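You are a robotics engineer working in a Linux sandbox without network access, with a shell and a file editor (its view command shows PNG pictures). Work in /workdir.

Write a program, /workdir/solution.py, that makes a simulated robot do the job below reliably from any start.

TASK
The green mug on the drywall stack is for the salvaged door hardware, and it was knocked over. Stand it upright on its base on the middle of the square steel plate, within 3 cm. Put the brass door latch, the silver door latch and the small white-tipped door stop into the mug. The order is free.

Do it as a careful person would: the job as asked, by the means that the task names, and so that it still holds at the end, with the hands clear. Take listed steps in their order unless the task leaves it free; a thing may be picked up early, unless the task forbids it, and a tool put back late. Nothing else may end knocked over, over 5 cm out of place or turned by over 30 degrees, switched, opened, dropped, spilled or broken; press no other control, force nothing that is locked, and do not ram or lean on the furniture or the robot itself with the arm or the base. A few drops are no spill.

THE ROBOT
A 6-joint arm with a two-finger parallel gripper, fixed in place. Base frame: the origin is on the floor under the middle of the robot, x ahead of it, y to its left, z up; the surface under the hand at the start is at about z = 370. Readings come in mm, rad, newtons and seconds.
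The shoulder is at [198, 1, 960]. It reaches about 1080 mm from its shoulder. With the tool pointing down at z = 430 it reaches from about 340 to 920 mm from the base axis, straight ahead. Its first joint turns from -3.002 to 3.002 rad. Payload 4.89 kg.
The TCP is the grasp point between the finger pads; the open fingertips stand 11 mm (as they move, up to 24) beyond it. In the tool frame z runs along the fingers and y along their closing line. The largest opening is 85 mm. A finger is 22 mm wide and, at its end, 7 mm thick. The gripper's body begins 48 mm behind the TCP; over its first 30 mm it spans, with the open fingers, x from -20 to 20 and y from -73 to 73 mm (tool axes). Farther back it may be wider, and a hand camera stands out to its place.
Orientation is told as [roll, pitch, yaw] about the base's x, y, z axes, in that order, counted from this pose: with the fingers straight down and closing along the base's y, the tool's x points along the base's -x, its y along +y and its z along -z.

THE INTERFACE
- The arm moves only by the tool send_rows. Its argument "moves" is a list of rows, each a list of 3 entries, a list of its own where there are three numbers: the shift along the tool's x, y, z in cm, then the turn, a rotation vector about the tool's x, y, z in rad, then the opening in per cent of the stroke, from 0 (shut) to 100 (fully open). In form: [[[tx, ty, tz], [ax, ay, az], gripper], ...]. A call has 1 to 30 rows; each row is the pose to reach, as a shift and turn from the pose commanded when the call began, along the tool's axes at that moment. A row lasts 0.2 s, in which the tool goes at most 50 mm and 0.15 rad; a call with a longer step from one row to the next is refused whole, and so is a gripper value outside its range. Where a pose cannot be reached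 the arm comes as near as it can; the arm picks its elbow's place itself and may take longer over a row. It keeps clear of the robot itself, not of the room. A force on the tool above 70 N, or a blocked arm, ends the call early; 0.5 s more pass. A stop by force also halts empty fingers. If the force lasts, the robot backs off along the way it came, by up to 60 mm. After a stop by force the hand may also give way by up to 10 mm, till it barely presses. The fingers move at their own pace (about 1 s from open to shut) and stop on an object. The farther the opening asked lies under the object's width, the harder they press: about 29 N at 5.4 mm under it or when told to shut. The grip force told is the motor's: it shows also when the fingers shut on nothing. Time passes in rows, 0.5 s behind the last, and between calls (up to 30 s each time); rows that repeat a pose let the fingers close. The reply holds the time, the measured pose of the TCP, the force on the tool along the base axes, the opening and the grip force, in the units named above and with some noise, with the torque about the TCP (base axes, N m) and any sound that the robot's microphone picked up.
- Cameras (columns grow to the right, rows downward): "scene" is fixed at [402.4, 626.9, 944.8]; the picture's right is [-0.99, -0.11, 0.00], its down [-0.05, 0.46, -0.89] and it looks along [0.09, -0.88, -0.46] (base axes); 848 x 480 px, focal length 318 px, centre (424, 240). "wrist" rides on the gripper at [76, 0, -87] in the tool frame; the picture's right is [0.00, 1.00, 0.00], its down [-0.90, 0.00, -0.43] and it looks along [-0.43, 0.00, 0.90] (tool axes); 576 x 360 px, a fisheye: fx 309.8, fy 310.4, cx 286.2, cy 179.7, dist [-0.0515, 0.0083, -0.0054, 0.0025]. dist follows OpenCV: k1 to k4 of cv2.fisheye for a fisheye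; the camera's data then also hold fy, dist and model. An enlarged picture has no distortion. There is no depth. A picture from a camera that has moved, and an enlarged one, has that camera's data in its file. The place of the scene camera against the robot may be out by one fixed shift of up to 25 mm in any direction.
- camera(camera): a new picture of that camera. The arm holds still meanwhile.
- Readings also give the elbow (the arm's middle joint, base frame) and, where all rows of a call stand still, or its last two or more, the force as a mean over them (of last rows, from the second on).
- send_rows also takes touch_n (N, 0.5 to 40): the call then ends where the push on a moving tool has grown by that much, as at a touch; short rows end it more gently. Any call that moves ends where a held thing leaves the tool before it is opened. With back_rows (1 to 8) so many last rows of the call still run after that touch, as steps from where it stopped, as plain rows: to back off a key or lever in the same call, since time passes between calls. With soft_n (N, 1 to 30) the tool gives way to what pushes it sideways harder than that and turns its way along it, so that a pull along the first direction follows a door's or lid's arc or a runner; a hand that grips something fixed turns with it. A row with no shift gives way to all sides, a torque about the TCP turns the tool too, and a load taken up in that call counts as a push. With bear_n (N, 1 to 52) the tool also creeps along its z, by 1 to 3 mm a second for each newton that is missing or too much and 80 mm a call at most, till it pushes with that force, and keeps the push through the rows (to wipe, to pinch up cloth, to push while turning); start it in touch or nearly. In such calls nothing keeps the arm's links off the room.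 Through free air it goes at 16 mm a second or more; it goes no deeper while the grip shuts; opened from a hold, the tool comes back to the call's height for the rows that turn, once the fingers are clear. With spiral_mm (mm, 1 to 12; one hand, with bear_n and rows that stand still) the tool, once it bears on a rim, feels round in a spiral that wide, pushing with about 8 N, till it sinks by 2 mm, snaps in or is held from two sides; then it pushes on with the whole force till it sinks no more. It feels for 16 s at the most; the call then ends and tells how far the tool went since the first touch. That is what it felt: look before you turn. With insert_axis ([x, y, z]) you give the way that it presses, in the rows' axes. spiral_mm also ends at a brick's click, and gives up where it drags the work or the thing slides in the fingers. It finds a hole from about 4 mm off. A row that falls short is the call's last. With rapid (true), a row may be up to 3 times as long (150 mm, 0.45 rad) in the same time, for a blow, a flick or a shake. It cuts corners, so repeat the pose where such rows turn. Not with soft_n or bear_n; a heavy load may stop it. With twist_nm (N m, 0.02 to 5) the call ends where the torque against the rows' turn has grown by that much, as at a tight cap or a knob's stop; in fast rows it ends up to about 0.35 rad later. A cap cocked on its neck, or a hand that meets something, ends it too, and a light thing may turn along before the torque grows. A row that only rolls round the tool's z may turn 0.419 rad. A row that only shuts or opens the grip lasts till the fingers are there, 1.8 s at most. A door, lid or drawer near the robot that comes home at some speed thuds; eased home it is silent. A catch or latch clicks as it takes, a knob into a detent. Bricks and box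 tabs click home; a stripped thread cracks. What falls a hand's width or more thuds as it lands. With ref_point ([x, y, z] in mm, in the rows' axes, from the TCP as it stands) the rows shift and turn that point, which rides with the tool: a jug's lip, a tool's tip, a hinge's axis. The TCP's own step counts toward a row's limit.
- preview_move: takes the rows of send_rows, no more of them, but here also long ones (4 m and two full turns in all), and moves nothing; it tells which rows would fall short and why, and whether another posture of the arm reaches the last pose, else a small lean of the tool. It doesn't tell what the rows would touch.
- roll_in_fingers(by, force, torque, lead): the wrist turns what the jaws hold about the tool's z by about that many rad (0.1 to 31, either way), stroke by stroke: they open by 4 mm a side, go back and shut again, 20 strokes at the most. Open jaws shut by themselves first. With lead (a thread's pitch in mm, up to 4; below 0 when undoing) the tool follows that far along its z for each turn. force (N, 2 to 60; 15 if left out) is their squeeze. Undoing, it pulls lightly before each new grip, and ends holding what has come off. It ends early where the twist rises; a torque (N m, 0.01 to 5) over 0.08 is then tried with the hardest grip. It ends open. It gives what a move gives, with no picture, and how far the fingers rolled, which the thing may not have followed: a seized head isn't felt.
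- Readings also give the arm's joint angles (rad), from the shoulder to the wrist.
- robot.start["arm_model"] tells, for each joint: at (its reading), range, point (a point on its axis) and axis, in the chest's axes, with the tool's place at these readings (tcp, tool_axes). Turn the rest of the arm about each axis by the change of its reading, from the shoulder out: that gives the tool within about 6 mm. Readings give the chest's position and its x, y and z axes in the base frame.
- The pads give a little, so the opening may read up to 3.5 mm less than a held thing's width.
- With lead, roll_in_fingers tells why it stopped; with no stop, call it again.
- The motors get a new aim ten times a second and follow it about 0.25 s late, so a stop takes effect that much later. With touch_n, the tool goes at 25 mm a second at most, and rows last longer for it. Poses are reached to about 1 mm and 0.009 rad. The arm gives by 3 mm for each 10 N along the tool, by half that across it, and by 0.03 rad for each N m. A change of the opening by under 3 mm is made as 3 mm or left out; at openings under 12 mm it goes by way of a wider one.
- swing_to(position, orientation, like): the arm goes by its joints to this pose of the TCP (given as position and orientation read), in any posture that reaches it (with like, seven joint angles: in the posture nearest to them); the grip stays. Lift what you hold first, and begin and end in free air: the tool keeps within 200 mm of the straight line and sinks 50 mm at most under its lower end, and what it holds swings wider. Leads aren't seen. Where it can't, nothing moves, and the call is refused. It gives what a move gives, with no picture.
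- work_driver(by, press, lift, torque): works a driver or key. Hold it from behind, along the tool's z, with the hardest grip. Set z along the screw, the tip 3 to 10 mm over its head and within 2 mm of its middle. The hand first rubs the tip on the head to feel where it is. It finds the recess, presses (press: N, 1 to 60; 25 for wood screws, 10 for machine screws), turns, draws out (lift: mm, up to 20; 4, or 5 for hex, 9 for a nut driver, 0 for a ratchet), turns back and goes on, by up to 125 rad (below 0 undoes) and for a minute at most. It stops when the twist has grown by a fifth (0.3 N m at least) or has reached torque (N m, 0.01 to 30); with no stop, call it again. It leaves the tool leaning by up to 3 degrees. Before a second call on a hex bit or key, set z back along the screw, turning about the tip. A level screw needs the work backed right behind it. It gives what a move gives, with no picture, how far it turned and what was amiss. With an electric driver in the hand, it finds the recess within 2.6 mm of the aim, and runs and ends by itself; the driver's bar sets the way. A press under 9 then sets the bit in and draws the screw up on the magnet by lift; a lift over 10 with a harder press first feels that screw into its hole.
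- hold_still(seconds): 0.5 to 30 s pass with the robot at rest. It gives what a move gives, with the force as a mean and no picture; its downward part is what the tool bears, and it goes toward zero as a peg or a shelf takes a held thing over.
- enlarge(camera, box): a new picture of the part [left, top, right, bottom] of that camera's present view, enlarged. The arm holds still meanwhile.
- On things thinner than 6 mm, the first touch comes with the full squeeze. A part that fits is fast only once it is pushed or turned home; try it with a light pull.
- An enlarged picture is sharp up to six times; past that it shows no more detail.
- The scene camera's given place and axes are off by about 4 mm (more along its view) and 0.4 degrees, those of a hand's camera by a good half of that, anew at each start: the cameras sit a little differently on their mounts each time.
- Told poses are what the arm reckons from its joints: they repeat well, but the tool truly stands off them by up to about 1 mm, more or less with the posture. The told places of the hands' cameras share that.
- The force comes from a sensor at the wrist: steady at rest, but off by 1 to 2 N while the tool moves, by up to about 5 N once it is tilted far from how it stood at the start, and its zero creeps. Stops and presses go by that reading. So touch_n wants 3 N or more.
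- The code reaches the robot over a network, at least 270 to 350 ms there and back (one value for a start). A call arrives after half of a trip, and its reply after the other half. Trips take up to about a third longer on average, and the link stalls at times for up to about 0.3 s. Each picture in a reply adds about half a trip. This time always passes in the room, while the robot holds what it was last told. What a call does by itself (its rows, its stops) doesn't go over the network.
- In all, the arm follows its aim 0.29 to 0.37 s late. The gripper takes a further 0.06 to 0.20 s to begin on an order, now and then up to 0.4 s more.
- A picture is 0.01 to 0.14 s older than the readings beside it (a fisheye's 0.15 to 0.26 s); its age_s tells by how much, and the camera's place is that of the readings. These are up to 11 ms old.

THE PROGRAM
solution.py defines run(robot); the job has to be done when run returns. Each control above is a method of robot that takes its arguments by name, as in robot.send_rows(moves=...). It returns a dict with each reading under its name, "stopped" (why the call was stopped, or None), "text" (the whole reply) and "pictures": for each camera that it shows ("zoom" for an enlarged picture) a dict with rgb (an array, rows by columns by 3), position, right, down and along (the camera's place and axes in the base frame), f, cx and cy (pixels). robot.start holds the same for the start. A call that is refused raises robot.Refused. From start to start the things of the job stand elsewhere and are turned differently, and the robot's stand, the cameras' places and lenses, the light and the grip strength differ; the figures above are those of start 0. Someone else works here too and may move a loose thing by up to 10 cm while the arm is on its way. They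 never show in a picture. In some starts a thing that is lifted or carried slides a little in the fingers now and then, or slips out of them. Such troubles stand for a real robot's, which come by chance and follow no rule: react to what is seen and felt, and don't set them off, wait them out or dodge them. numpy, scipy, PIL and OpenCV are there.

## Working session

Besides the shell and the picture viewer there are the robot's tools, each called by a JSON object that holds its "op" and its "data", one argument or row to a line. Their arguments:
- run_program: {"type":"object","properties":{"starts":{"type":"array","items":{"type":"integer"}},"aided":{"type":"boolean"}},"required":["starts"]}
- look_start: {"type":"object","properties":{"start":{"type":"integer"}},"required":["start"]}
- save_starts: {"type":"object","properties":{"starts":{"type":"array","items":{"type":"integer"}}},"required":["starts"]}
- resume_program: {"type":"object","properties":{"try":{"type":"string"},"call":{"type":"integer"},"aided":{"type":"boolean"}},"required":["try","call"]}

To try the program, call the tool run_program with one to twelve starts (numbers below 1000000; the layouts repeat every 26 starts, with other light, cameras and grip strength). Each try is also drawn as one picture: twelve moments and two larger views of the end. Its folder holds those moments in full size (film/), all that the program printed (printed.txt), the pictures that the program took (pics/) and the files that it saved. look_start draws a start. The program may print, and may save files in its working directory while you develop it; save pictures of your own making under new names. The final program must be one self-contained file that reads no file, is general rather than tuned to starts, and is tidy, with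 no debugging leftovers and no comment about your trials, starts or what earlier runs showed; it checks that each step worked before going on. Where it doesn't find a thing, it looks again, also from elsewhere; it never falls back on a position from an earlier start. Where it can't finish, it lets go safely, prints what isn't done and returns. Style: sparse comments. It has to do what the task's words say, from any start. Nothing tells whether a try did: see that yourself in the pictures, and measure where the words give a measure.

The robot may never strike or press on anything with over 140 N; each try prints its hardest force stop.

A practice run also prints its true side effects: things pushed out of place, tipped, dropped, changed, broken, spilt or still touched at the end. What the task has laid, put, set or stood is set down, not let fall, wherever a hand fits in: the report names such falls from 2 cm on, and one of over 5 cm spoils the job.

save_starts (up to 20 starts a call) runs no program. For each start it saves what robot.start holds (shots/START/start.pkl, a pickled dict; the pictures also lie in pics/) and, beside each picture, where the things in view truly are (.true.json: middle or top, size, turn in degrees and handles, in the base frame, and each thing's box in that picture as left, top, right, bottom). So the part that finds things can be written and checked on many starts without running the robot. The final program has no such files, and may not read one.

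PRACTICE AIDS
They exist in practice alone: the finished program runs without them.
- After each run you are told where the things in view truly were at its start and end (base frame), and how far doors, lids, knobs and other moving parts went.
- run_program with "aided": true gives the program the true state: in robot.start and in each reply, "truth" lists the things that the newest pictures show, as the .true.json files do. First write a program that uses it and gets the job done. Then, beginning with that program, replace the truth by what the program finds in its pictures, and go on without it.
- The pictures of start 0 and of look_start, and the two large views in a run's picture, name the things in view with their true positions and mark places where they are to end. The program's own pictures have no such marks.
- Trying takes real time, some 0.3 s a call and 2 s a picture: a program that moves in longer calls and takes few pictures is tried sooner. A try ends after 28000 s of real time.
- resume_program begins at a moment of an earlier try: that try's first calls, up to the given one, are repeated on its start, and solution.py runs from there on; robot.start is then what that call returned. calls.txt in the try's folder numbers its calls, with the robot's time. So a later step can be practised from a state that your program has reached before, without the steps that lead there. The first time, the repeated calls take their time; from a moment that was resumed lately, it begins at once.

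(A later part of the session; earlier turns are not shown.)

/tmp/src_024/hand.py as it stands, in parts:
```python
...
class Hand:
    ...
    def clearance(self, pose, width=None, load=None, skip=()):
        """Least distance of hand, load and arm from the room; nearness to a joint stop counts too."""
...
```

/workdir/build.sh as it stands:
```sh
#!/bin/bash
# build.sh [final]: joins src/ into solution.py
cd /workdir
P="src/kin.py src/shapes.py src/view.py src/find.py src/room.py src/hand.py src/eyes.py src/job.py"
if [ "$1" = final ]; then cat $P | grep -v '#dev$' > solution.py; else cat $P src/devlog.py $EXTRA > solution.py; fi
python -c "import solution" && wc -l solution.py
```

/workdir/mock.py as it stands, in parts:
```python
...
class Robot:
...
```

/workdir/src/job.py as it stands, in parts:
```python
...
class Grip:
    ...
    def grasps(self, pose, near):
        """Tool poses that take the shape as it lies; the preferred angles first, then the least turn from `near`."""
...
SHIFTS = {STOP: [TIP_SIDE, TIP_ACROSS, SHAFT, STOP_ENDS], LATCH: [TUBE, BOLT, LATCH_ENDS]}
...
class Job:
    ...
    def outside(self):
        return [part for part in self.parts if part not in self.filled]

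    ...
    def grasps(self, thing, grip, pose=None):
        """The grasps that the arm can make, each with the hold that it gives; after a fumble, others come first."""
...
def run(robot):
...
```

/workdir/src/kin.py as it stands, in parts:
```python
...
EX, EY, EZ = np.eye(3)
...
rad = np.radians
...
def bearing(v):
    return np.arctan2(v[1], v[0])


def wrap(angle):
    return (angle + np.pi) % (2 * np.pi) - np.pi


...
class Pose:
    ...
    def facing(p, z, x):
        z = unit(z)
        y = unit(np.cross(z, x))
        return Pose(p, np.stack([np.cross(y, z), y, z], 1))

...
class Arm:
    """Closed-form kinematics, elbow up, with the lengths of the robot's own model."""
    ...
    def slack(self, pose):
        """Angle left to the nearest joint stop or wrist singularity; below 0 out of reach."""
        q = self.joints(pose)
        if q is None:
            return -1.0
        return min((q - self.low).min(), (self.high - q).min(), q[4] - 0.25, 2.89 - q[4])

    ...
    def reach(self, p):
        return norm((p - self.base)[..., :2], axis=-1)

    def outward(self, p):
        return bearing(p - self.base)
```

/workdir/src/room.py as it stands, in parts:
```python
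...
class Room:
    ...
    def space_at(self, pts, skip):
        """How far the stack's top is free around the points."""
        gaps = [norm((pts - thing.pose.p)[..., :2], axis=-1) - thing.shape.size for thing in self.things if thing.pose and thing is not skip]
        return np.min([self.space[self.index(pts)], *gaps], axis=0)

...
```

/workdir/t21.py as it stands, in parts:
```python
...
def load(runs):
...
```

```bash
cd /workdir; cat src/hand.py src/eyes.py; cat t37.py; cat /tmp/r37.sh
```

```text
# ---------------------------------------------------------------- the hand

class Hand:
    """Moves the tool along paths that keep clear of what is known of the room."""

    def __init__(self, robot, arm, room):
        self.robot, self.arm, self.room = robot, arm, room
        self.asked = OPEN
        self.held = self.hold = self.grip = None
        self.read(robot.start)

    def read(self, reply):
        self.at = Pose(reply["position"], Rot.from_euler("xyz", reply["orientation"]).as_matrix() @ DOWN)
        self.width = min(round(reply["width"]), OPEN)

    def clearance(self, pose, width=None, load=None, skip=()):
        """Least distance of hand, load and arm from the room; nearness to a joint stop counts too."""
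        slack = 3000 * (self.arm.slack(pose) - 0.015)
        if slack < -40:
            return slack
        pts = hand_points(width or max(self.width, self.asked))
        if load or self.held and self.held not in skip:
            thing, hold = load or (self.held, self.hold)
            pts, skip = np.vstack([pts, hold(thing.shape.skin)]), (*skip, thing)
        return min(slack, self.room.distance(pose(pts), skip), self.room.distance(self.arm.links(pose), skip) - 55)

    def rows(self, poses):
        rows, last = [], np.zeros(3)
        for step in (self.at.inv() @ pose for pose in poses):
            spin = Rot.from_matrix(step.R).as_rotvec()
            last = min(spin, spin - 2 * np.pi * unit(spin), key=lambda v: norm(v - last))
            rows.append([(step.p / 10).tolist(), last.tolist(), self.asked / OPEN * 100])
        return rows

    def follow(self, poses, **options):
        """Sends the poses as rows. Returns False where a touch that was asked for ended them."""
        for chunk in (poses[i:i + 24] for i in range(0, len(poses), 24)):
            reply = self.robot.send_rows(moves=self.rows(chunk), **options)
            self.read(reply)
            dev.rows(self, chunk[-1], reply, options)  #dev
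            if self.held and self.width < self.grip.width - 7:
                lost, self.held = self.held, None
                lost.pose = None
                raise Trouble(f"the {lost.name} slipped out of the fingers")
            if reply["stopped"]:
                if options:
                    return False
                raise Trouble(f"the arm was stopped: {reply['stopped']}")
            if self.at.gap(chunk[-1])[0] > 15:
                raise Trouble("the arm fell short")
        return True

    def pace(self, path, step, swing):
        """Spaces rows along a path, easing in and out."""
        path = [self.at] + path
        cost = np.cumsum([0] + [max(np.divide(a.gap(b), (step, swing))) + 1e-9 for a, b in zip(path, path[1:])])
        n = int(cost[-1] + 2.7)
        speed = np.minimum(1, np.minimum(np.arange(1, n + 1), np.arange(n, 0, -1)) * 0.4)
        marks = np.interp(np.cumsum(speed) / speed.sum() * cost[-1], cost, np.arange(len(path)))
        legs = np.minimum(marks.astype(int), len(path) - 2)
        return [path[i].toward(path[i + 1], m - i) for i, m in zip(legs, marks)] + path[-1:]

    def move(self, *path, step=12.0):
        self.follow(self.pace(list(path), step, 0.08))

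    def feel(self, goal, newtons, step):
        """Goes slowly to the goal. Returns True if something was touched on the way."""
        return not self.follow(line(self.at, goal, step, 0.02), touch_n=newtons)

    def routes(self, goal, margin=18.0):
        """Clear ways up, across and down to the goal, the lowest first."""
        start = self.at
        if self.arm.slack(goal) < 0.015 or self.arm.joints(start) is None:
            return
        a, b = self.arm.wrist_angles(start), self.arm.wrist_angles(goal)
        ends = [min(margin, self.clearance(end) - 1.5) for end in (start, goal)]
        n = int(max(norm(goal.p - start.p) / 20, np.abs(b - a).sum() / 0.15)) + 2
        t = np.linspace(0, 1, n + 1)[:, None]
        straight = start.p + (goal.p - start.p) * t
        radius = self.arm.reach(start.p) + (self.arm.reach(goal.p) - self.arm.reach(start.p)) * t
        outward = unit((straight - self.arm.base) * [1, 1, 0])
        around = (self.arm.base + radius * outward) * [1, 1, 0] + straight * EZ
        inward = straight - 100 * np.sin(np.pi * t) * outward
        low = min(start.p[2], goal.p[2])
        for height, track in product(low + np.array([0, 15, 30, 50, 75, 100, 140, 190, 260, 400]), (straight, around, inward)):
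            across = [self.arm.pose_at(np.array([x, y, max(z, height)]), a + (b - a) * s) for (x, y, z), s in zip(track, t)]
            rise, sink = line(start, across[0], 15), line(across[-1], goal, 15)
            checks = [(pose, min(margin, ends[0] + 4 * i, ends[1] + 4 * (n - i))) for i, pose in enumerate(across)]
            checks += [(pose, ends[0]) for pose in rise] + [(pose, ends[1]) for pose in sink]
            if all(self.clearance(pose) >= need for pose, need in checks[2::5] + checks):
                yield rise + across[1:] + sink

    def travel(self, goal):
        """Goes to the goal. Returns False, without moving, where there is no clear way."""
        for path in islice(self.routes(goal), 8):
            poses = self.pace(path, *((25.0, 0.1) if self.held else (40.0, 0.125)))
            preview = self.robot.preview_move(moves=self.rows(poses[::-(len(poses) // 30 + 1)][::-1]))
            if "would fall short" not in preview:
                return self.follow(poses + poses[-1:])
            dev.log("  preview", preview["text"][:150])  #dev
        return self.withdraw() and self.travel(goal)

    def withdraw(self):
        """Makes a short straight move out of a tight place. Returns whether that gained room."""
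        now, out = self.clearance(self.at), self.arm.outward(self.at.p)
        goals = [self.at + far * heading(out + rad(swing)) + up * EZ
                 for far, swing, up in product((0, 60, 120, 180), (0, 50, -50, 180), (0, 30, 80))]
        goals = [goal for goal in goals if all(self.clearance(pose) > min(now - 1, 18) for pose in line(self.at, goal, 15))]
        goal = max(goals, key=lambda goal: min(self.clearance(goal), 90))
        if min(self.clearance(goal), 90) < now + 15:
            return False
        dev.log("withdraw", now, self.clearance(goal), goal.p - self.at.p)  #dev
        self.move(goal)
        return True

    def jaws(self, width):
        self.asked = min(round(width), OPEN)
        self.follow([self.at])

    def take(self, thing, grip, hold):
        """Shuts the fingers and checks that they stand at the thing's width."""
        self.jaws(0)
        dev.log("take", thing.name, self.width)  #dev
        if not grip.width - 5 < self.width < grip.width + 3:
            raise Trouble(f"missed the {thing.name}")
        self.held, self.hold, self.grip = thing, hold, grip

    def let_go(self, gap):
        """Opens the fingers by the gap and draws them back."""
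        self.held = None
        self.jaws(self.width + gap)
        self.move(self.at + -15 * self.at.z, self.at + -50 * self.at.z + 10 * EZ, step=7.0)


# ---------------------------------------------------------------- looking

# How each shape can lie on the stack, and after how many degrees about the vertical that repeats.
RESTS = {
    MUG: [(Pose((0, 0, RIM)), 360)] + [(Pose.facing((0, 0, 38.3), (1, 0, 0.016), (0, s, -0.52)), 360) for s in (1, -1)],
    LATCH: [(Pose.facing((0, 0, 11.8), (1, 0, 0.028), EZ), 360), (Pose((0, 0, 36.3)), 180)],
    STOP: [(Pose((0, 0, 27)), 0), (Pose.facing((0, 0, 10), (1, 0, -0.125), EZ), 360)],
    PLATE: [(Pose((0, 0, 1.5)), 90)]}
SURE = {MUG: 0.24, LATCH: 0.3, STOP: 0.24, PLATE: 0.5}


class Eyes:
    """Finds things with the wrist camera, whose true place is taken from how it sees the fingers."""

    def __init__(self, robot, hand, room):
        self.robot, self.hand, self.arm, self.room = robot, hand, hand.arm, room
        self.lens = View(robot.start["pictures"]["wrist"])
        self.lens.pose = hand.at.inv() @ self.lens.pose
        score, pads = Match(self.lens, Pads()).search([Pose()], 13, (EX, EY, EZ), ())
        self.shift = -pads.p * (score > 0.4)
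        self.lens.pose += self.shift
        dev.log("lens", score, self.shift)  #dev

    def picture(self, point=None, radius=None):
        """The whole view, or an enlarged one of that radius around the point."""
        if point is None:
            reply, name = self.robot.camera(camera="wrist"), "wrist"
        else:
            self.hand.read(self.robot.hold_still(seconds=0.5))
            point = self.hand.at.inv()(point)
            half = np.clip(radius * self.lens.scale(point), 30, 179)
            middle = np.clip(self.lens.project(point), half, self.lens.size - half)
            reply, name = self.robot.enlarge(camera="wrist", box=[int(v) for v in (*middle - half, *middle + half)]), "zoom"
        view = View(reply["pictures"][name], self.hand.at.R @ self.shift)
        view.open &= ~view.outline([self.hand.at(cloud) for cloud in hand_clouds(self.hand.width)[:-3]], 2.0)
        dev.picture(view, reply, name)  #dev
        return view

    def aim(self, eye, target, way):
        return Pose.facing(eye, target - eye, np.cross(way, target - eye))

    def go(self, camera, margin):
        goal = camera @ self.lens.pose.inv()
        return self.hand.clearance(goal) > margin and self.hand.travel(goal)

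    def overlook(self, azimuth, reach, pitch):
        """Takes the camera high up, to look outward and down."""
        way, self.hand.asked = heading(azimuth), OPEN
        eye = self.arm.base * [1, 1, 0] + reach * way + 950 * EZ
        return self.go(self.aim(eye, eye + np.tan(pitch) * way - EZ, way), 0)

    def sweep(self, offset):
        azimuths = rad(np.arange(-70, 71, 20) + offset)[::1 if self.arm.outward(self.hand.at.p) < 0 else -1]
        return [self.picture() for i, azimuth in enumerate(azimuths)
                if self.overlook(azimuth, (430, 370)[i % 2], rad((8, 33)[i % 2]))]

    def face(self, point, height=360, pitches=(22, 5, -12, 40), turns=(0, 40, -40)):
        """Takes the camera to where it looks down at the point; a held thing stays out of the view and over the stack."""
        hand, lens = self.hand, self.lens
        if not hand.held:
            hand.asked = OPEN
        cover = hand_clouds(max(hand.width, hand.asked))[:-3] + (hand.held.clouds(hand.hold) if hand.held else [])
        free = lens.open & ~lens.outline(cover, 2.0)
        cameras = []
        for swing, pitch, aside in product(rad([*turns, 80, -80]), rad(pitches), rad((0, 22, -22))):
            way = heading(self.arm.outward(point) + swing)
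            camera = self.aim(point + height * (EZ - np.tan(pitch) * way), point, way)
            camera = camera.turned(camera.y, aside)
            shown = lens.at(free, (lens.pose @ camera.inv())(point + circle(45, 0, 12))).mean()
            if shown > 0.8 and self.arm.reach(camera.p) > 260:
                cameras.append(camera)
        if hand.held:
            cameras.sort(key=lambda camera: -min(self.room.inland[self.room.index(camera(lens.pose.inv().p))], 80))
        return any(self.go(camera, 35) for camera in cameras)

    def ground(self, shape, point):
        """The point moved onto the surface that the shape would rest on there."""
        on_plate = any(thing.shape is PLATE is not shape and thing.pose and norm((point - thing.pose.p)[:2]) < 50
                       for thing in self.room.things)
        return np.append(point[:2], TOP + 3 * on_plate)

    def fit(self, view, thing, poses, radius):
        """The best pose's score, as a multiple of the one that is needed to be sure, and that pose."""
        cover = [cloud for other in self.room.things if other is not thing and other.pose and other.shape is not PLATE
                 for cloud in other.clouds(self.hand.at @ self.hand.hold if other is self.hand.held else None)]
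        view = copy(view)
        view.open = view.open & ~view.outline(cover, 2.0)
        if view.open.mean() < 0.05:
            return 0.0, None
        score, pose = Match(view, thing.shape).search(poses, radius)
        dev.fit(view, thing, score, pose, self.hand)  #dev
        return score / SURE[thing.shape], pose

    def identify(self, spot, things, radius=40):
        """Looks which of the things lie near the spot, and gives those their poses."""
        view = self.picture(spot, radius + max(thing.shape.size for thing in things))
        things = list(things)
        while things:
            fits = []
            for thing in {thing.shape: thing for thing in things[::-1]}.values():
                poses = [rest.turned(EZ, rad(yaw)) + self.ground(thing.shape, spot)
                         for rest, period in RESTS[thing.shape] for yaw in range(0, max(period, 1), 8)]
                fits.append((*self.fit(view, thing, poses, radius), thing))
            score, pose, thing = max(fits, key=lambda fit: fit[0])
            if score < 1:
                break
            thing.pose = pose
            things.remove(thing)

    def confirm(self, thing, radius=10, swing=8):
        """Checks from where the camera is that the thing is still in its place, and corrects its pose."""
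        view = self.picture(thing.pose.p, radius + thing.shape.size + 10)
        poses = [thing.pose.turned(EZ, rad(yaw)) for yaw in range(-swing, swing + 1, 8)]
        score, pose = self.fit(view, thing, poses, radius)
        if score > 0.8:
            thing.pose = pose
        return score > 0.8

    def locate(self, thing, height=300, pitches=(22, 5, -12, 40)):
        """Goes to look at a thing that should be about where it was."""
        for turns in ((0, 40, -40), (60, -60, 20)):
            if self.face(thing.pose.p, height, pitches, turns) and self.confirm(thing, 25, 24):
                return
        raise Trouble(f"the {thing.name} isn't where it was")

    def check_hold(self):
        """Looks whether the held thing has slid in the fingers, and corrects the hold."""
        hand, thing = self.hand, self.hand.held
        view = self.picture(hand.at(hand.hold.p), 1.6 * thing.shape.size)
        old, anchor = hand.at @ hand.hold, hand.grip.anchor

        def doubt(pose):
            return norm((pose(anchor) - old(anchor)) @ hand.at.R / (18, 12, 18)) ** 2 + (pose.gap(old)[1] / 1.3) ** 2

        poses = [old.turned(hand.at.y, rad(angle), old(anchor)) for angle in range(-36, 37, 3)]
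        score, pose = Match(view, thing.shape, doubt).search(poses, 3, hand.at.R.T, (hand.at.y,))
        dev.fit(view, thing, score, pose, hand)  #dev
        dev.hold(hand, pose)  #dev
        if score > 0.25:
            hold = hand.at.inv() @ pose
            hand.hold = hold + -hold(anchor)[1] * EY

    def inside(self, mug):
        """A map of what the mug's inside looks like from above."""
        if not self.face(mug.pose.p, 300, (0,)):
            raise Trouble("can't look into the mug")
        view = self.picture(mug.pose.p, 95)
        score, pose = self.fit(view, mug, [mug.pose.turned(EZ, rad(yaw)) for yaw in range(-24, 25, 8)], 15)
        if score < 0.8:
            raise Trouble("the mug isn't where it was")
        mug.pose = pose
        soft = cv2.GaussianBlur(view.log.mean(-1), None, 1.5 * view.scale(pose.p))
        inner, outer = np.vstack([circle(r, -15, 2 * r) for r in range(2, 31, 2)]), circle(75, -RIM, 60)
        return view.sample(soft, view.project(pose(inner))) - np.median(view.sample(soft, view.project(pose(outer))))
"""mock with the stop lying at random places and the latches scattered"""
import sys; seeds=list(map(int,sys.argv[1:])); sys.argv=['x']
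from mock import *
import mock, solution as S
old=S.dev.log
def lg(*a):
    old(*a)
    if a[0] in('nudge','withdraw','no track'): print('<%s>'%a[0],end=' ')
S.dev.log=lg
def sv(job,offset):
    survey(job,offset); room=job.room
    for part in job.parts:
        while True:
            p=(job.mug.pose.p if rng.random()<.5 else part.pose.p)*[1,1,0]+[*rng.uniform(-170,170,2),370]
            pose=RESTS[part.shape][part.shape is STOP][0].turned(EZ,rng.uniform(0,6.3))+p
            pts=pose(part.shape.skin)
            if room.inland[room.index(pts)].min()>10 and room.distance(pts+30*EZ*0+[0,0,0],[part])>=-0.6 and room.space_at(pts,part).min()>3 and job.arm.reach(p)<980: break
        part.pose=pose
Job.survey=sv
for s in seeds:
    rng=np.random.default_rng(s); t=time.time(); print(s,end=': '); r=Robot(s%26)
    try: run(r)
    except SystemError as e: print(e,[(p.pose.p.round(),round(job_reach)) for p in r.job.outside() if p.pose for job_reach in [r.job.arm.reach(p.pose.p)]],round(time.time()-t))
    except Exception: traceback.print_exc(limit=-3)
    sys.stdout.flush()
cd /workdir; timeout 560 python3 t37.py $(seq $1 2 $2) > /tmp/m1.txt 2>&1 & timeout 560 python3 t37.py $(seq $(($1+1)) 2 $2) > /tmp/m2.txt 2>&1; wait; cat /tmp/m1.txt /tmp/m2.txt | sed 's/\[[-0-9]* h[-0-9]*\]/./g; s/mug[0-9]*[+-]//g' | cut -c1-170 > /tmp/m.txt; grep -c "off 0" /tmp/m.txt; grep -v "off 0" /tmp/m.txt; grep "E[0-9]" /tmp/m.txt | grep "off 0"
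```

```bash
cd /workdir; ./build.sh; (timeout 560 python3 mock.py $(seq 0 2 25) > /tmp/m1.txt 2>&1 & timeout 560 python3 mock.py $(seq 1 2 25) > /tmp/m2.txt 2>&1; wait); cat /tmp/m1.txt /tmp/m2.txt | cut -c1-200; cat mock.py
```

```text
1377 solution.py
0: mug45- stop0+ [0 h7] atch42+ [180 h5] atch55+ [70 h6] mug33+ off 0 sim 230 real 4
cpu 4 sim 230
2: mug45- stop10- [0 h9] atch35+ [180 h-1] atch55+ [70 h6] mug33+ off 0 sim 225 real 4
cpu 4 sim 225
4: mug45+ stop0+ [0 h7] atch35+ [180 h-1] atch55+ [70 h6] mug33+ off 0 sim 249 real 3
cpu 4 sim 249
6: mug45- stop0+ [0 h7] atch35+ [180 h-1] atch55+ [70 h6] mug33+ off 0 sim 225 real 3
cpu 3 sim 225
8: mug45+ stop0+ [0 h7] atch35+ [180 h-1] atch55+ [70 h6] mug33+ off 0 sim 233 real 3
cpu 3 sim 233
10: mug45+ stop0+ [0 h7] atch35+ [180 h-1] atch55+ [70 h6] mug33+ off 0 sim 224 real 3
cpu 3 sim 224
12: mug45+ stop0+ [0 h7] atch90+ atch42+ [180 h5] atch55+ [70 h6] mug33+ off 0 sim 254 real 3
cpu 3 sim 254
14: mug45+ stop0+ [0 h7] atch42+ [180 h5] atch55+ [70 h6] mug33+ off 0 sim 230 real 4
cpu 4 sim 230
16: mug45+ stop0+ [0 h7] atch35+ [180 h-1] atch55+ [70 h6] mug33+ off 0 sim 242 real 4
cpu 4 sim 242
18: mug45+ stop0+ [0 h7] atch35+ [180 h-1] atch55+ [70 h6] mug33+ off 0 sim 242 real 4
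cpu 4 sim 242
20: mug45+ stop0+ [0 h7] atch35+ [180 h-1] atch55+ [70 h6] mug33+ off 0 sim 232 real 3
cpu 3 sim 232
22: mug45+ stop0+ [0 h7] atch90+ atch35+ [180 h-1] atch55+ [70 h6] mug33+ off 0 sim 256 real 4
cpu 4 sim 256
24: mug45+ stop0+ [0 h7] atch90+ atch35+ [180 h-1] atch55+ [70 h6] mug33+ off 0 sim 264 real 4
cpu 4 sim 264
1: mug45+ stop10- [0 h9] atch35+ [180 h-1] atch55+ [70 h6] mug33+ off 0 sim 233 real 5
cpu 5 sim 233
3: mug45- stop10- [0 h9] atch90+ atch42+ [180 h5] atch55+ [70 h6] mug33+ off 0 sim 269 real 4
cpu 4 sim 269
5: mug45+ stop0+ [0 h7] atch42+ [180 h5] atch90+ atch65+ [70 h6] mug33+ off 0 sim 255 real 4
cpu 4 sim 255
7: mug45- stop10- [0 h9] atch35+ [180 h-1] atch55+ [70 h6] mug33+ off 0 sim 236 real 3
cpu 3 sim 236
9: mug55- stop0+ [0 h7] atch35+ [180 h-1] atch55+ [70 h6] mug33+ off 0 sim 232 real 3
cpu 3 sim 232
11: mug45+ stop0+ [0 h7] atch90+ atch35+ [180 h-1] atch55+ [70 h6] mug33+ off 0 sim 262 real 5
cpu 5 sim 262
13: mug45+ stop0+ [0 h7] atch35+ [180 h-1] atch55+ [70 h6] mug33+ off 0 sim 235 real 4
cpu 4 sim 235
15: mug45+ stop30+ stop0+ [0 h7] atch70+ atch35+ [180 h-1] atch55+ [70 h6] mug33+ off 0 sim 291 real 5
cpu 5 sim 291
17: mug45- stop0+ [0 h7] atch42+ [180 h5] atch55+ [70 h6] mug33+ off 0 sim 237 real 3
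cpu 3 sim 237
19: mug45- stop0+ [0 h7] atch90+ atch35+ [180 h-1] atch55+ [70 h6] mug33+ off 0 sim 261 real 3
cpu 3 sim 261
21: mug45- stop0+ [0 h7] atch35+ [180 h-1] atch55+ [70 h6] mug33+ off 0 sim 225 real 3
cpu 3 sim 225
23: mug45- stop0+ [0 h7] atch42+ [180 h5] atch55+ [70 h6] mug33+ off 0 sim 236 real 3
cpu 3 sim 236
25: mug45- stop0+ [0 h7] atch42+ [180 h5] atch55+ [70 h6] mug33+ off 0 sim 219 real 3
cpu 3 sim 219
"""kinematic stand-in for the robot with stubbed eyes, to shake out planning errors"""
import pickle, json, sys, numpy as np, time, traceback
import solution as S
from solution import *
class Robot:
    class Refused(Exception): pass
    def __init__(s,n):
        s.start=pickle.load(open(f'shots/{n}/start.pkl','rb'))
        s.truth=json.load(open(f'shots/{n}/pics/000_scene.true.json'))['things']
        s.P=Pose(s.start['position'],DOWN); s.w=85.; s.t=0
    def rep(s): return dict(time=s.t,position=s.P.p,orientation=Rot.from_matrix(s.P.R@DOWN.T).as_euler('xyz'),width=s.w,ft_force=[0,0,0],stopped=None)
    def send_rows(s,moves,**k):
        last=s.P
        for t,a,g in moves:
            P=s.P@Pose(np.array(t)*10,Rot.from_rotvec(a).as_matrix()); d=last.gap(P); assert d[0]<=50 and d[1]<=0.15,d; last=P
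            assert s.job.arm.slack(P)>0,('slack',P.p,s.job.arm.slack(P))
        s.P=P; s.t+=.2*len(moves)+.8
        s.w=g*.85 if g>0 else s.shut
        return s.rep()
Robot.preview_move=lambda s,moves:{}
take=Hand.take
def tk(self,thing,grip,hold):
    self.robot.shut=grip.width; take(self,thing,grip,hold)
    if V: print('  take',thing.name,'z',self.at.z,'x',self.at.x,'hold',self.hold.p,'angle',np.degrees(between(self.hold.R@grip.end,-EZ)).round())
    else: print(thing.name[-4:]+"E"*int(grip.end[1])+str(int(np.degrees(between(self.hold.R@grip.end,-EZ))+.5))+('+' if self.hold(grip.foot)[0]>0 else '-'),end=' ')
Hand.take=tk
feel=Hand.feel
def fl(self,goal,n,step): return feel(self,goal+8*EZ if step==1 else goal,n,step)
Hand.feel=fl
Eyes.confirm=lambda *a,**k:True
Eyes.check_hold=lambda *a:None
S.dev.held=lambda *a:None
def inside(self,mug):
    assert self.face(mug.pose.p,300,(0,)); return np.random.rand(99)
Eyes.inside=inside
def survey(job,offset):
    if job.mug.pose: raise SystemError('second survey')
    room=job.room; ls=job.parts[1:]
    for t in job.hand.robot.truth:
        c,yaw=np.array(t['centre']),rad(t['yaw'])
        if t['name']=='mug':
            x=heading(yaw)*np.cos(.48)-EZ*np.sin(.48); job.mug.pose=Pose.facing(c-19*x,heading(yaw+np.pi/2),x); job.mug.pose.p[2]=408.3
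            box=Pose(job.mug.pose.p-job.mug.pose.z*92-heading(yaw)*12,turn(EZ,yaw))
            n=-job.mug.pose.z; n=heading(round(bearing(n)/(np.pi/4))*np.pi/4)
        if t['name']=='door stop': job.parts[0].pose=Pose(c)
        if t['name'].startswith('square'): job.plate.pose=Pose(c+.5*EZ,turn(EZ,yaw))
        if t['name']=='door latch': ls.pop().pose=Pose.facing(c,heading(yaw)+.028*EZ,EZ)
    d=(room.cells-job.arm.base)@n
    room.stack=(d>270)&(room.reach<1200); room.chart()
    q=box.inv()(room.cells); room.height=np.where((abs(q[...,0])<60)&(abs(q[...,1])<40),115,0)
    room.sides=np.array([signed_distance(room.height>low) for low in LEVELS[1:-1]]); room.space=signed_distance((room.height>0)|~room.stack)
Job.survey=survey
V=len(sys.argv)==2
if not V:
    def lg(*a):
        if a[0]=='azimuth': print(f'[{a[1]:.0f} h{a[3]:.0f}]',end=' ')
        if a[0]=='off plate' and a[1]<40: print(f'off {a[1]:.0f}',end=' ')
    S.dev.log=lg
init=Job.__init__
def ji(self,robot): init(self,robot); robot.job=self
Job.__init__=ji
for n in map(int,sys.argv[1:]):
    t=time.time(); print(n,end=': '); r=Robot(n)
    try: run(r)
    except SystemError as e: print(e)
    except Exception: traceback.print_exc(limit=-3)
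    print(f'cpu {time.time()-t:.0f} sim {r.t:.0f}',flush=True)
```

```bash
cd /workdir; cat > t38.py <<'EOF'
import sys; seeds=list(map(int,sys.argv[1:])); sys.argv=['x']
import t37
from t37 import *
from collections import Counter
for s in seeds:
    t37.rng=np.random.default_rng(s); r=Robot(s%26); print(s,end=': ')
    try: run(r)
    except SystemError as e: pass
    job=r.job
    for part in job.outside():
        if part.pose and job.arm.reach(part.pose.p)>850:
            print('\n',part.name,part.pose.p.round(),'reach',job.arm.reach(part.pose.p).round(),'axis vs out',np.degrees(wrap(bearing(part.pose.z)-job.arm.outward(part.pose.p))).round(),'space',job.room.space_at(part.pose.p,part).round())
            for grip in SHIFTS[part.shape]:
                near=Pose.facing(part.pose.p,-EZ,EX)
                gs=list(grip.grasps(part.pose,near))
                print('   ',len(gs),[(round(job.arm.slack(g),2),round(g.z[2],1),round(job.hand.clearance(g+5*EZ,grip.opening,None,[part]))) for g in gs][:14], len(list(job.grasps(part,grip))))
EOF
python3 t38.py 8 28 40 44 2>&1 | cut -c1-330
```

```text
(no output)
```

```bash
cd /workdir; sed -i 's/import sys; seeds=/import sys; SE=/; s/for s in seeds/for s in SE/' t38.py; python3 t38.py 8 28 40 44 2>&1 | cut -c1-330
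```

```text
8: mug45+ Setback: can't get a useful hold on the door stop

 door stop [ 913. -260.  380.] reach 892.0 axis vs out -58.0 space 36.0
    2 [(-1.0, np.float64(-0.6), -3045), (-1.0, np.float64(-0.6), -3045)] 0
    6 [(-1.0, np.float64(-0.7), -3045), (-1.0, np.float64(-0.7), -3045), (-1.0, np.float64(-0.8), -3045), (-1.0, np.float64(-0.8), -3045), (-1.0, np.float64(-1.0), -3045), (-1.0, np.float64(-1.0), -3045)] 0
    12 [(-1.0, np.float64(-0.7), -3045), (-1.0, np.float64(-0.7), -3045), (-1.0, np.float64(-0.9), -3045), (-1.0, np.float64(-0.9), -3045), (-1.0, np.float64(-1.0), -3045), (-1.0, np.float64(-1.0), -3045), (-1.0, np.float64(-1.0), -3045), (-1.0, np.float64(-1.0), -3045), (-1.0, np.float64(-0.9), -161), (-1.0, np.float64(-0.9), -
    14 [(-1.0, np.float64(-1.0), -3045), (-1.0, np.float64(-1.0), -3045), (np.float64(0.13), np.float64(-0.9), -24), (np.float64(0.13), np.float64(-0.9), -24), (-1.0, np.float64(-0.9), -3045), (-1.0, np.float64(-0.9), -3045), (np.float64(0.08), np.float64(-0.8), -40), (np.float64(0.08), np.float64(-0.8), -40), (-1.0, np.float64(
28: mug45- Setback: can't get a useful hold on the door stop

 door stop [ 711. -652.  380.] reach 921.0 axis vs out 57.0 space 41.0
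    2 [(-1.0, np.float64(-0.6), -3045), (-1.0, np.float64(-0.6), -3045)] 0
    6 [(-1.0, np.float64(-0.7), -3045), (-1.0, np.float64(-0.7), -3045), (-1.0, np.float64(-0.8), -3045), (-1.0, np.float64(-0.8), -3045), (-1.0, np.float64(-1.0), -3045), (-1.0, np.float64(-1.0), -3045)] 0
    12 [(-1.0, np.float64(-0.7), -3045), (-1.0, np.float64(-0.7), -3045), (-1.0, np.float64(-0.9), -3045), (-1.0, np.float64(-0.9), -3045), (-1.0, np.float64(-1.0), -3045), (-1.0, np.float64(-1.0), -3045), (-1.0, np.float64(-1.0), -3045), (-1.0, np.float64(-1.0), -3045), (-1.0, np.float64(-0.9), -3045), (-1.0, np.float64(-0.9), 
    14 [(-1.0, np.float64(-1.0), -3045), (-1.0, np.float64(-1.0), -3045), (-1.0, np.float64(-0.9), -3045), (-1.0, np.float64(-0.9), -3045), (-1.0, np.float64(-0.9), -3045), (-1.0, np.float64(-0.9), -3045), (-1.0, np.float64(-0.8), -3045), (-1.0, np.float64(-0.8), -3045), (-1.0, np.float64(-0.8), -3045), (-1.0, np.float64(-0.8), 
40: mug45+ Setback: can't get a useful hold on the door stop

 door stop [ 714. -687.  380.] reach 949.0 axis vs out 86.0 space 89.0
    2 [(-1.0, np.float64(-0.6), -3045), (-1.0, np.float64(-0.6), -3045)] 0
    6 [(-1.0, np.float64(-0.7), -3045), (-1.0, np.float64(-0.7), -3045), (-1.0, np.float64(-0.8), -3045), (-1.0, np.float64(-0.8), -3045), (-1.0, np.float64(-1.0), -3045), (-1.0, np.float64(-1.0), -3045)] 0
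    12 [(-1.0, np.float64(-0.7), -3045), (-1.0, np.float64(-0.7), -3045), (-1.0, np.float64(-0.9), -3045), (-1.0, np.float64(-0.9), -3045), (-1.0, np.float64(-1.0), -3045), (-1.0, np.float64(-1.0), -3045), (-1.0, np.float64(-1.0), -3045), (-1.0, np.float64(-1.0), -3045), (-1.0, np.float64(-0.9), -3045), (-1.0, np.float64(-0.9), 
    14 [(-1.0, np.float64(-1.0), -3045), (-1.0, np.float64(-1.0), -3045), (-1.0, np.float64(-0.9), -3045), (-1.0, np.float64(-0.9), -3045), (-1.0, np.float64(-0.9), -3045), (-1.0, np.float64(-0.9), -3045), (-1.0, np.float64(-0.8), -3045), (-1.0, np.float64(-0.8), -3045), (-1.0, np.float64(-0.8), -3045), (-1.0, np.float64(-0.8), 
44: mug45+ Setback: can't get a useful hold on the door stop

 door stop [ 870. -491.  380.] reach 947.0 axis vs out 153.0 space 40.0
    2 [(-1.0, np.float64(-0.6), -3045), (-1.0, np.float64(-0.6), -3045)] 0
    6 [(-1.0, np.float64(-0.7), -3045), (-1.0, np.float64(-0.7), -3045), (-1.0, np.float64(-0.8), -372), (-1.0, np.float64(-0.8), -372), (-1.0, np.float64(-1.0), -3045), (-1.0, np.float64(-1.0), -3045)] 0
    12 [(-1.0, np.float64(-0.7), -3045), (-1.0, np.float64(-0.7), -3045), (-1.0, np.float64(-0.9), -3045), (-1.0, np.float64(-0.9), -3045), (-1.0, np.float64(-1.0), -3045), (-1.0, np.float64(-1.0), -3045), (-1.0, np.float64(-1.0), -3045), (-1.0, np.float64(-1.0), -3045), (-1.0, np.float64(-0.9), -3045), (-1.0, np.float64(-0.9), 
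    14 [(-1.0, np.float64(-1.0), -3045), (-1.0, np.float64(-1.0), -3045), (-1.0, np.float64(-0.9), -3045), (-1.0, np.float64(-0.9), -3045), (-1.0, np.float64(-0.9), -3045), (-1.0, np.float64(-0.9), -3045), (-1.0, np.float64(-0.8), -3045), (-1.0, np.float64(-0.8), -3045), (-1.0, np.float64(-0.8), -3045), (-1.0, np.float64(-0.8), 
```

```bash
cd /workdir; cat > t39.py <<'EOF'
import sys; sys.argv=['x']
from mock import *
import glob
for n in (0,5,8,14,18,22):
    arm=Arm(pickle.load(open(f'shots/{n}/start.pkl','rb')))
    out=[]
    for tilt in (0,10,20,30,40,50,60):
        z=-EZ*np.cos(rad(tilt))+EX*np.sin(rad(tilt))
        best=max(r for r in range(600,1200,2) if arm.slack(Pose.facing(np.array([arm.base[0]+r,arm.base[1],395]),z,EY))>0.02)
        out.append((tilt,best))
    print(n,arm.base.round(),out)
rs=[]
for n in range(26):
    arm=Arm(pickle.load(open(f'shots/{n}/start.pkl','rb')))
    T=json.load(open(f'shots/{n}/pics/000_scene.true.json'))['things']
    print(n,[(t['name'][-5:],int(arm.reach(np.array(t['centre'])))) for t in T if t['name'] in('door stop','door latch','mug') or t['name'].startswith('square')])
EOF
python3 t39.py
```

```text
0 [ 60.   0. 960.] [(0, 860), (10, 890), (20, 908), (30, 914), (40, 902), (50, 866), (60, 776)]
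5 [ 60.  -0. 960.] [(0, 860), (10, 888), (20, 908), (30, 914), (40, 902), (50, 866), (60, 774)]
8 [ 60.   0. 960.] [(0, 860), (10, 888), (20, 908), (30, 914), (40, 902), (50, 866), (60, 776)]
14 [ 60.   0. 960.] [(0, 860), (10, 888), (20, 908), (30, 914), (40, 902), (50, 866), (60, 776)]
18 [ 60.   0. 960.] [(0, 860), (10, 888), (20, 908), (30, 914), (40, 902), (50, 864), (60, 774)]
22 [ 60.  -0. 960.] [(0, 860), (10, 888), (20, 908), (30, 914), (40, 902), (50, 864), (60, 774)]
0 [('mug', 605), ('cover', 679), (' stop', 679), ('latch', 601), ('latch', 597)]
1 [('mug', 731), ('cover', 949), (' stop', 887), ('latch', 361), ('latch', 683)]
2 [('mug', 763), ('cover', 931), (' stop', 906), ('latch', 523), ('latch', 537)]
3 [('mug', 819), ('cover', 814), (' stop', 886), ('latch', 594), ('latch', 731)]
4 [('mug', 799), ('cover', 939), (' stop', 869), ('latch', 600), ('latch', 627)]
5 [('mug', 710), ('cover', 678), (' stop', 551), ('latch', 769), ('latch', 567)]
6 [('mug', 674), ('cover', 837), (' stop', 509), ('latch', 704), ('latch', 649)]
7 [('mug', 854), ('cover', 952), (' stop', 915), ('latch', 488), ('latch', 608)]
8 [('mug', 711), ('cover', 952), (' stop', 785), ('latch', 474), ('latch', 555)]
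9 [('mug', 940), ('cover', 932), (' stop', 827), ('latch', 803), ('latch', 785)]
10 [('mug', 759), ('cover', 781), (' stop', 629), ('latch', 496), ('latch', 800)]
11 [('mug', 802), ('cover', 853), (' stop', 705), ('latch', 640), ('latch', 511)]
12 [('mug', 655), ('cover', 922), (' stop', 668), ('latch', 339), ('latch', 581)]
13 [('mug', 830), ('cover', 869), (' stop', 839), ('latch', 713), ('latch', 746)]
14 [('mug', 793), ('cover', 726), (' stop', 799), ('latch', 695), ('latch', 573)]
15 [('mug', 793), ('cover', 895), (' stop', 921), ('latch', 773), ('latch', 374)]
16 [('mug', 824), ('cover', 916), (' stop', 691), ('latch', 468), ('latch', 927)]
17 [('mug', 705), ('cover', 890), (' stop', 868), ('latch', 617), ('latch', 583)]
18 [('mug', 777), ('cover', 923), (' stop', 874), ('latch', 520), ('latch', 758)]
19 [('mug', 591), ('cover', 872), (' stop', 417), ('latch', 505), ('latch', 384)]
20 [('mug', 754), ('cover', 821), (' stop', 592), ('latch', 543), ('latch', 779)]
21 [('mug', 596), ('cover', 684), (' stop', 773), ('latch', 716), ('latch', 602)]
22 [('mug', 766), ('cover', 852), (' stop', 831), ('latch', 394), ('latch', 707)]
23 [('mug', 643), ('cover', 644), (' stop', 745), ('latch', 639), ('latch', 575)]
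24 [('mug', 739), ('cover', 944), (' stop', 584), ('latch', 481), ('latch', 523)]
25 [('mug', 635), ('cover', 713), (' stop', 452), ('latch', 539), ('latch', 542)]
```

```bash
cd /workdir; ./build.sh final; awk 'length>120 {print FILENAME":"FNR": "length": "$0}' solution.py | cut -c1-220; grep -n "dev" solution.py; python3 -m pyflakes solution.py 2>&1 | head; cat src/devlog.py
```

```text
1288 solution.py
solution.py:296: 123:             Wire([(42, 0, 24.5), (53, 0, 32), (66, 0, 25.5), (72.7, 0, 7), (66, 0, -12), (53, 0, -26), (42, 0, -33)], 5.3))
solution.py:297: 127: LATCH = Shape(Rod(-36.3, 24, 10.7), Box((-12.2, 12.2), (-27.6, 27.6), (24, FACE)), Box((-6.5, 6.5), (-6.6, 6.6), (FACE, 37.3)))
solution.py:326: 127:             for x, a, b, c, d in ((11, 0, 7.5, 37.5, 0), (9, 7.5, 13.5, 39, 7), (13.5, 0, 20, 57, 39), (13.5, 20, 32, 57, 43))]
solution.py:350: 128:     links = [np.vstack([np.linspace((x, s * a, b), (x, s * c, d), 6) + r * way for x in (-half, half) for way in (EY, -EY, EZ)])
solution.py:351: 126:              for half, r, a, b, c, d in ((19.5, 6, 13, -77, h + 7.5, t - 48), (9, 8, 56 + h / 7, -66 - h / 2, h + 25, t - 53))
solution.py:620: 141:         gaps = [norm((pts - thing.pose.p)[..., :2], axis=-1) - thing.shape.size for thing in self.things if thing.pose and thing is not skip]
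solution.py:719: 127:         for height, track in product(low + np.array([0, 15, 30, 50, 75, 100, 140, 190, 260, 400]), (straight, around, inward)):
solution.py:720: 124:             across = [self.arm.pose_at(np.array([x, y, max(z, height)]), a + (b - a) * s) for (x, y, z), s in zip(track, t)]
solution.py:741: 124:         goals = [goal for goal in goals if all(self.clearance(pose) > min(now - 1, 18) for pose in line(self.at, goal, 15))]
solution.py:797: 124:             reply, name = self.robot.enlarge(camera="wrist", box=[int(v) for v in (*middle - half, *middle + half)]), "zoom"
solution.py:821: 122:         """Takes the camera to where it looks down at the point; a held thing stays out of the view and over the stack."""
solution.py:928: 127:         spots = sorted(product(range(-8, 9), range(-1, depth + 1)), key=lambda s: np.hypot(s[0] - aside, 1.5 * (depth - s[1])))
solution.py:937: 139:         sides = [unit(EZ - axis[2] * axis - self.bank * pose.x)] if abs(axis[2]) < 0.8 else [pose.R @ heading(roll) for roll in self.rolls]
solution.py:983: 130: PLATE_DOWN = [Way(TUBE_END, azimuth, [(-2, 108, 14), (-2, 72, 14), (r, 54, 14), (r, 32, 14), (0.5, 14, 17), (0.5, -1, 17)], 8, 28)
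solution.py:984: 140:               for azimuth, r in ((180, 4.5), (165, 5.5), (-165, 5.5), (180, 7.5), (180, 1), (135, 5), (-135, 5), (90, 5), (-90, 5), (0, 5))]
solution.py:985: 121: TUBE_DOWN = [Way(BOLT, azimuth, [(r, 106, 0), (r, 66, 0), (22, 48, 0), (22, 38, 0), (21, 33, -15), (20, 6, -15)], 14, 27)
solution.py:986: 152:              for azimuth, r in ((70, 18), (-70, 18), (75, 23), (-75, 23), (45, 20), (-45, 20), (100, 22), (-100, 22), (130, 22), (-130, 22), (180, 22))]
solution.py:1082: 133:             for pose in sorted(poses, key=lambda pose: norm(self.arm.wrist_angles(pose @ hold.inv()) - self.arm.wrist_angles(near))):
solution.py:1137: 132:             if hand.clearance(start, width) > 1 and all(self.workable(pose, width, part) for pose in line(start, start + 80 * way)):
solution.py:1149: 134:             return all(MUG.distance((mug.pose.inv() @ pose)(hand_points(w))).min() > gap for w, gap in ((width, 1.5), (width + 4, 0)))
solution.py:1151: 126:         sides = [[Pose.facing(floor + r * out + h * EZ, EZ + np.tan(rad(lean)) * out, side * out) for r, h, lean in way.track]
solution.py:1153: 123:         for marks in sorted(sides, key=lambda marks: ((marks[-1] @ back).z[2].round(1), -self.arm.slack(marks[0] @ back))):
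solution.py:1158: 125:             if all(fits(pose) and self.hand.clearance(pose, width, skip=[mug, part]) > 10 for pose in path[::-6] + path[:1]):
solution.py:1228: 124:         stops, latches = ([part for part in self.outside() if part.pose and part.shape is shape] for shape in (STOP, LATCH))
solution.py:1234: 130:             latches = max(latches, latches[::-1], key=lambda pair: sum(map(any, map(self.direct, pair, (PLATE_DOWN, TUBE_DOWN)))))
solution.py:1260: 129:                     self.set_down(self.landings(hand.held, hand.grip, hand.hold, self.free_spots(hand.held, hand.at.p), hand.at))
solution.py:1265: 125:                 elif not last and (hand.asked < hand.width - 2 or self.room.distance(hand.at(hand_points(hand.width))) < 25):
python3.13: No module named pyflakes


class dev:
    """development aids, left out of the final file"""
    import time
    n, truth, t, robot = 0, [], 0, None
    names = {'mug': 'mug', 'door latch': 'door latch', 'door stop': 'door stop', 'steel plate': 'square steel cover'}

    def log(*a):
        print(f"[{dev.t:.0f}]", *[round(float(x), 2) if isinstance(x, (float, np.floating)) else x for x in a], file=dev.out, flush=True)

    def begin(robot):
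        np.set_printoptions(precision=1, suppress=True, linewidth=150)
        dev.out = open("log.txt", "w")
        dev.robot, dev.t0, dev.c0, dev.data = robot, dev.time.time(), dev.time.process_time(), []

    def rows(hand, goal, reply, options):
        dev.t = reply["time"]
        off = hand.at.gap(goal)
        if reply["stopped"] or off[0] > 6 or off[1] > 0.03:
            dev.log("  rows", options, "off", hand.at.p - goal.p, off[1], (reply["stopped"] or "")[:70], np.array(reply["ft_force"]), "w", reply["width"])

    def picture(view, reply, name):
        view.rgb, dev.truth = reply["pictures"][name]["rgb"], reply.get("truth", [])
        dev.pic = {k: v for k, v in reply["pictures"][name].items()}

    def fit(view, thing, score, pose, hand):
        near = [t for t in dev.truth if t["name"] == dev.names[thing.name]]
        mid = pose(np.array([19. * (thing.shape is MUG), 0, 0]))
        t = min(near, key=lambda t: norm(t["centre"] - mid), default=None)
        note = f"err {mid - t['centre']} yaw {t['yaw']} tilt {t['tilt']}" if t and norm(t["centre"] - mid) < 60 else ""
        held = thing is hand.held
        if score > SURE[thing.shape] - 0.08 or held or thing.pose:
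            dev.n += 1
            dev.log(f"  fit{dev.n}", thing.name, "HELD" * held, score, pose.p, "z %.0f/%.0f" % (np.degrees(bearing(pose.z)), np.degrees(between(pose.z, EZ))), note)
            im = view.rgb.copy()
            im[~view.open] //= 2
            for p in view.project(pose(thing.shape.edges(pose.inv()(view.pose.p), 2.0)[0])):
                cv2.circle(im, (int(p[0] * 16), int(p[1] * 16)), 14, (255, 0, 255), -1, cv2.LINE_AA, 4)
            cv2.putText(im, f"{dev.n} {score:.2f}", (8, 30), 0, 1, (255, 255, 0), 2)
            cv2.imwrite(f"fit{dev.n:03d}.jpg", im[:, :, ::-1])
            if held:
                dev.data.append(dict(n=dev.n, pic=dev.pic, eye=view.pose.p, name=thing.name, at=(hand.at.p, hand.at.R), hold=(hand.hold.p, hand.hold.R), width=hand.width, anchor=hand.grip.anchor, truth=t))
                import pickle
                pickle.dump(dev.data, open("held.pkl", "wb"))

    def hold(hand, pose):
        old = hand.at @ hand.hold
        t = min([t for t in dev.truth if t["name"] == dev.names[hand.held.name]], key=lambda t: norm(t["centre"] - old.p), default=None)
        mid = old(np.array([19. * (hand.held.shape is MUG), 0, 0]))
        dev.log("  hold: seen-assumed", (pose.p - old.p) @ hand.at.R, np.degrees(old.gap(pose)[1]), "true-assumed", t and (t["centre"] - mid) @ hand.at.R, "assumed tilt %.0f" % np.degrees(between(old.z, EZ)))

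    def held(eyes):
        hand = eyes.hand
        view = eyes.picture(hand.at(hand.hold.p), 1.6 * hand.held.shape.size)
        dev.fit(view, hand.held, 0.0, hand.at @ hand.hold, hand)
        dev.hold(hand, hand.at @ hand.hold)

    def gained(before, now):
        if before is not None:
            dev.log("inside changed", *[float(np.mean(abs(now - before) > k)) for k in (0.1, 0.2, 0.3)],
                    [(t["name"][5:], t["centre"], t["tilt"]) for t in dev.truth if t["name"][:4] == "door" and t["centre"][2] > 399])

    def survey(job):
        dev.log("survey", [(t.name, t.pose and t.pose.p.round().tolist()) for t in job.room.things], "filled", len(job.filled))

    def end(job):
        print("sim", round(dev.t), "real", round(dev.time.time() - dev.t0))
        dev.log("end", "real", dev.time.time() - dev.t0, "cpu", dev.time.process_time() - dev.c0)
```

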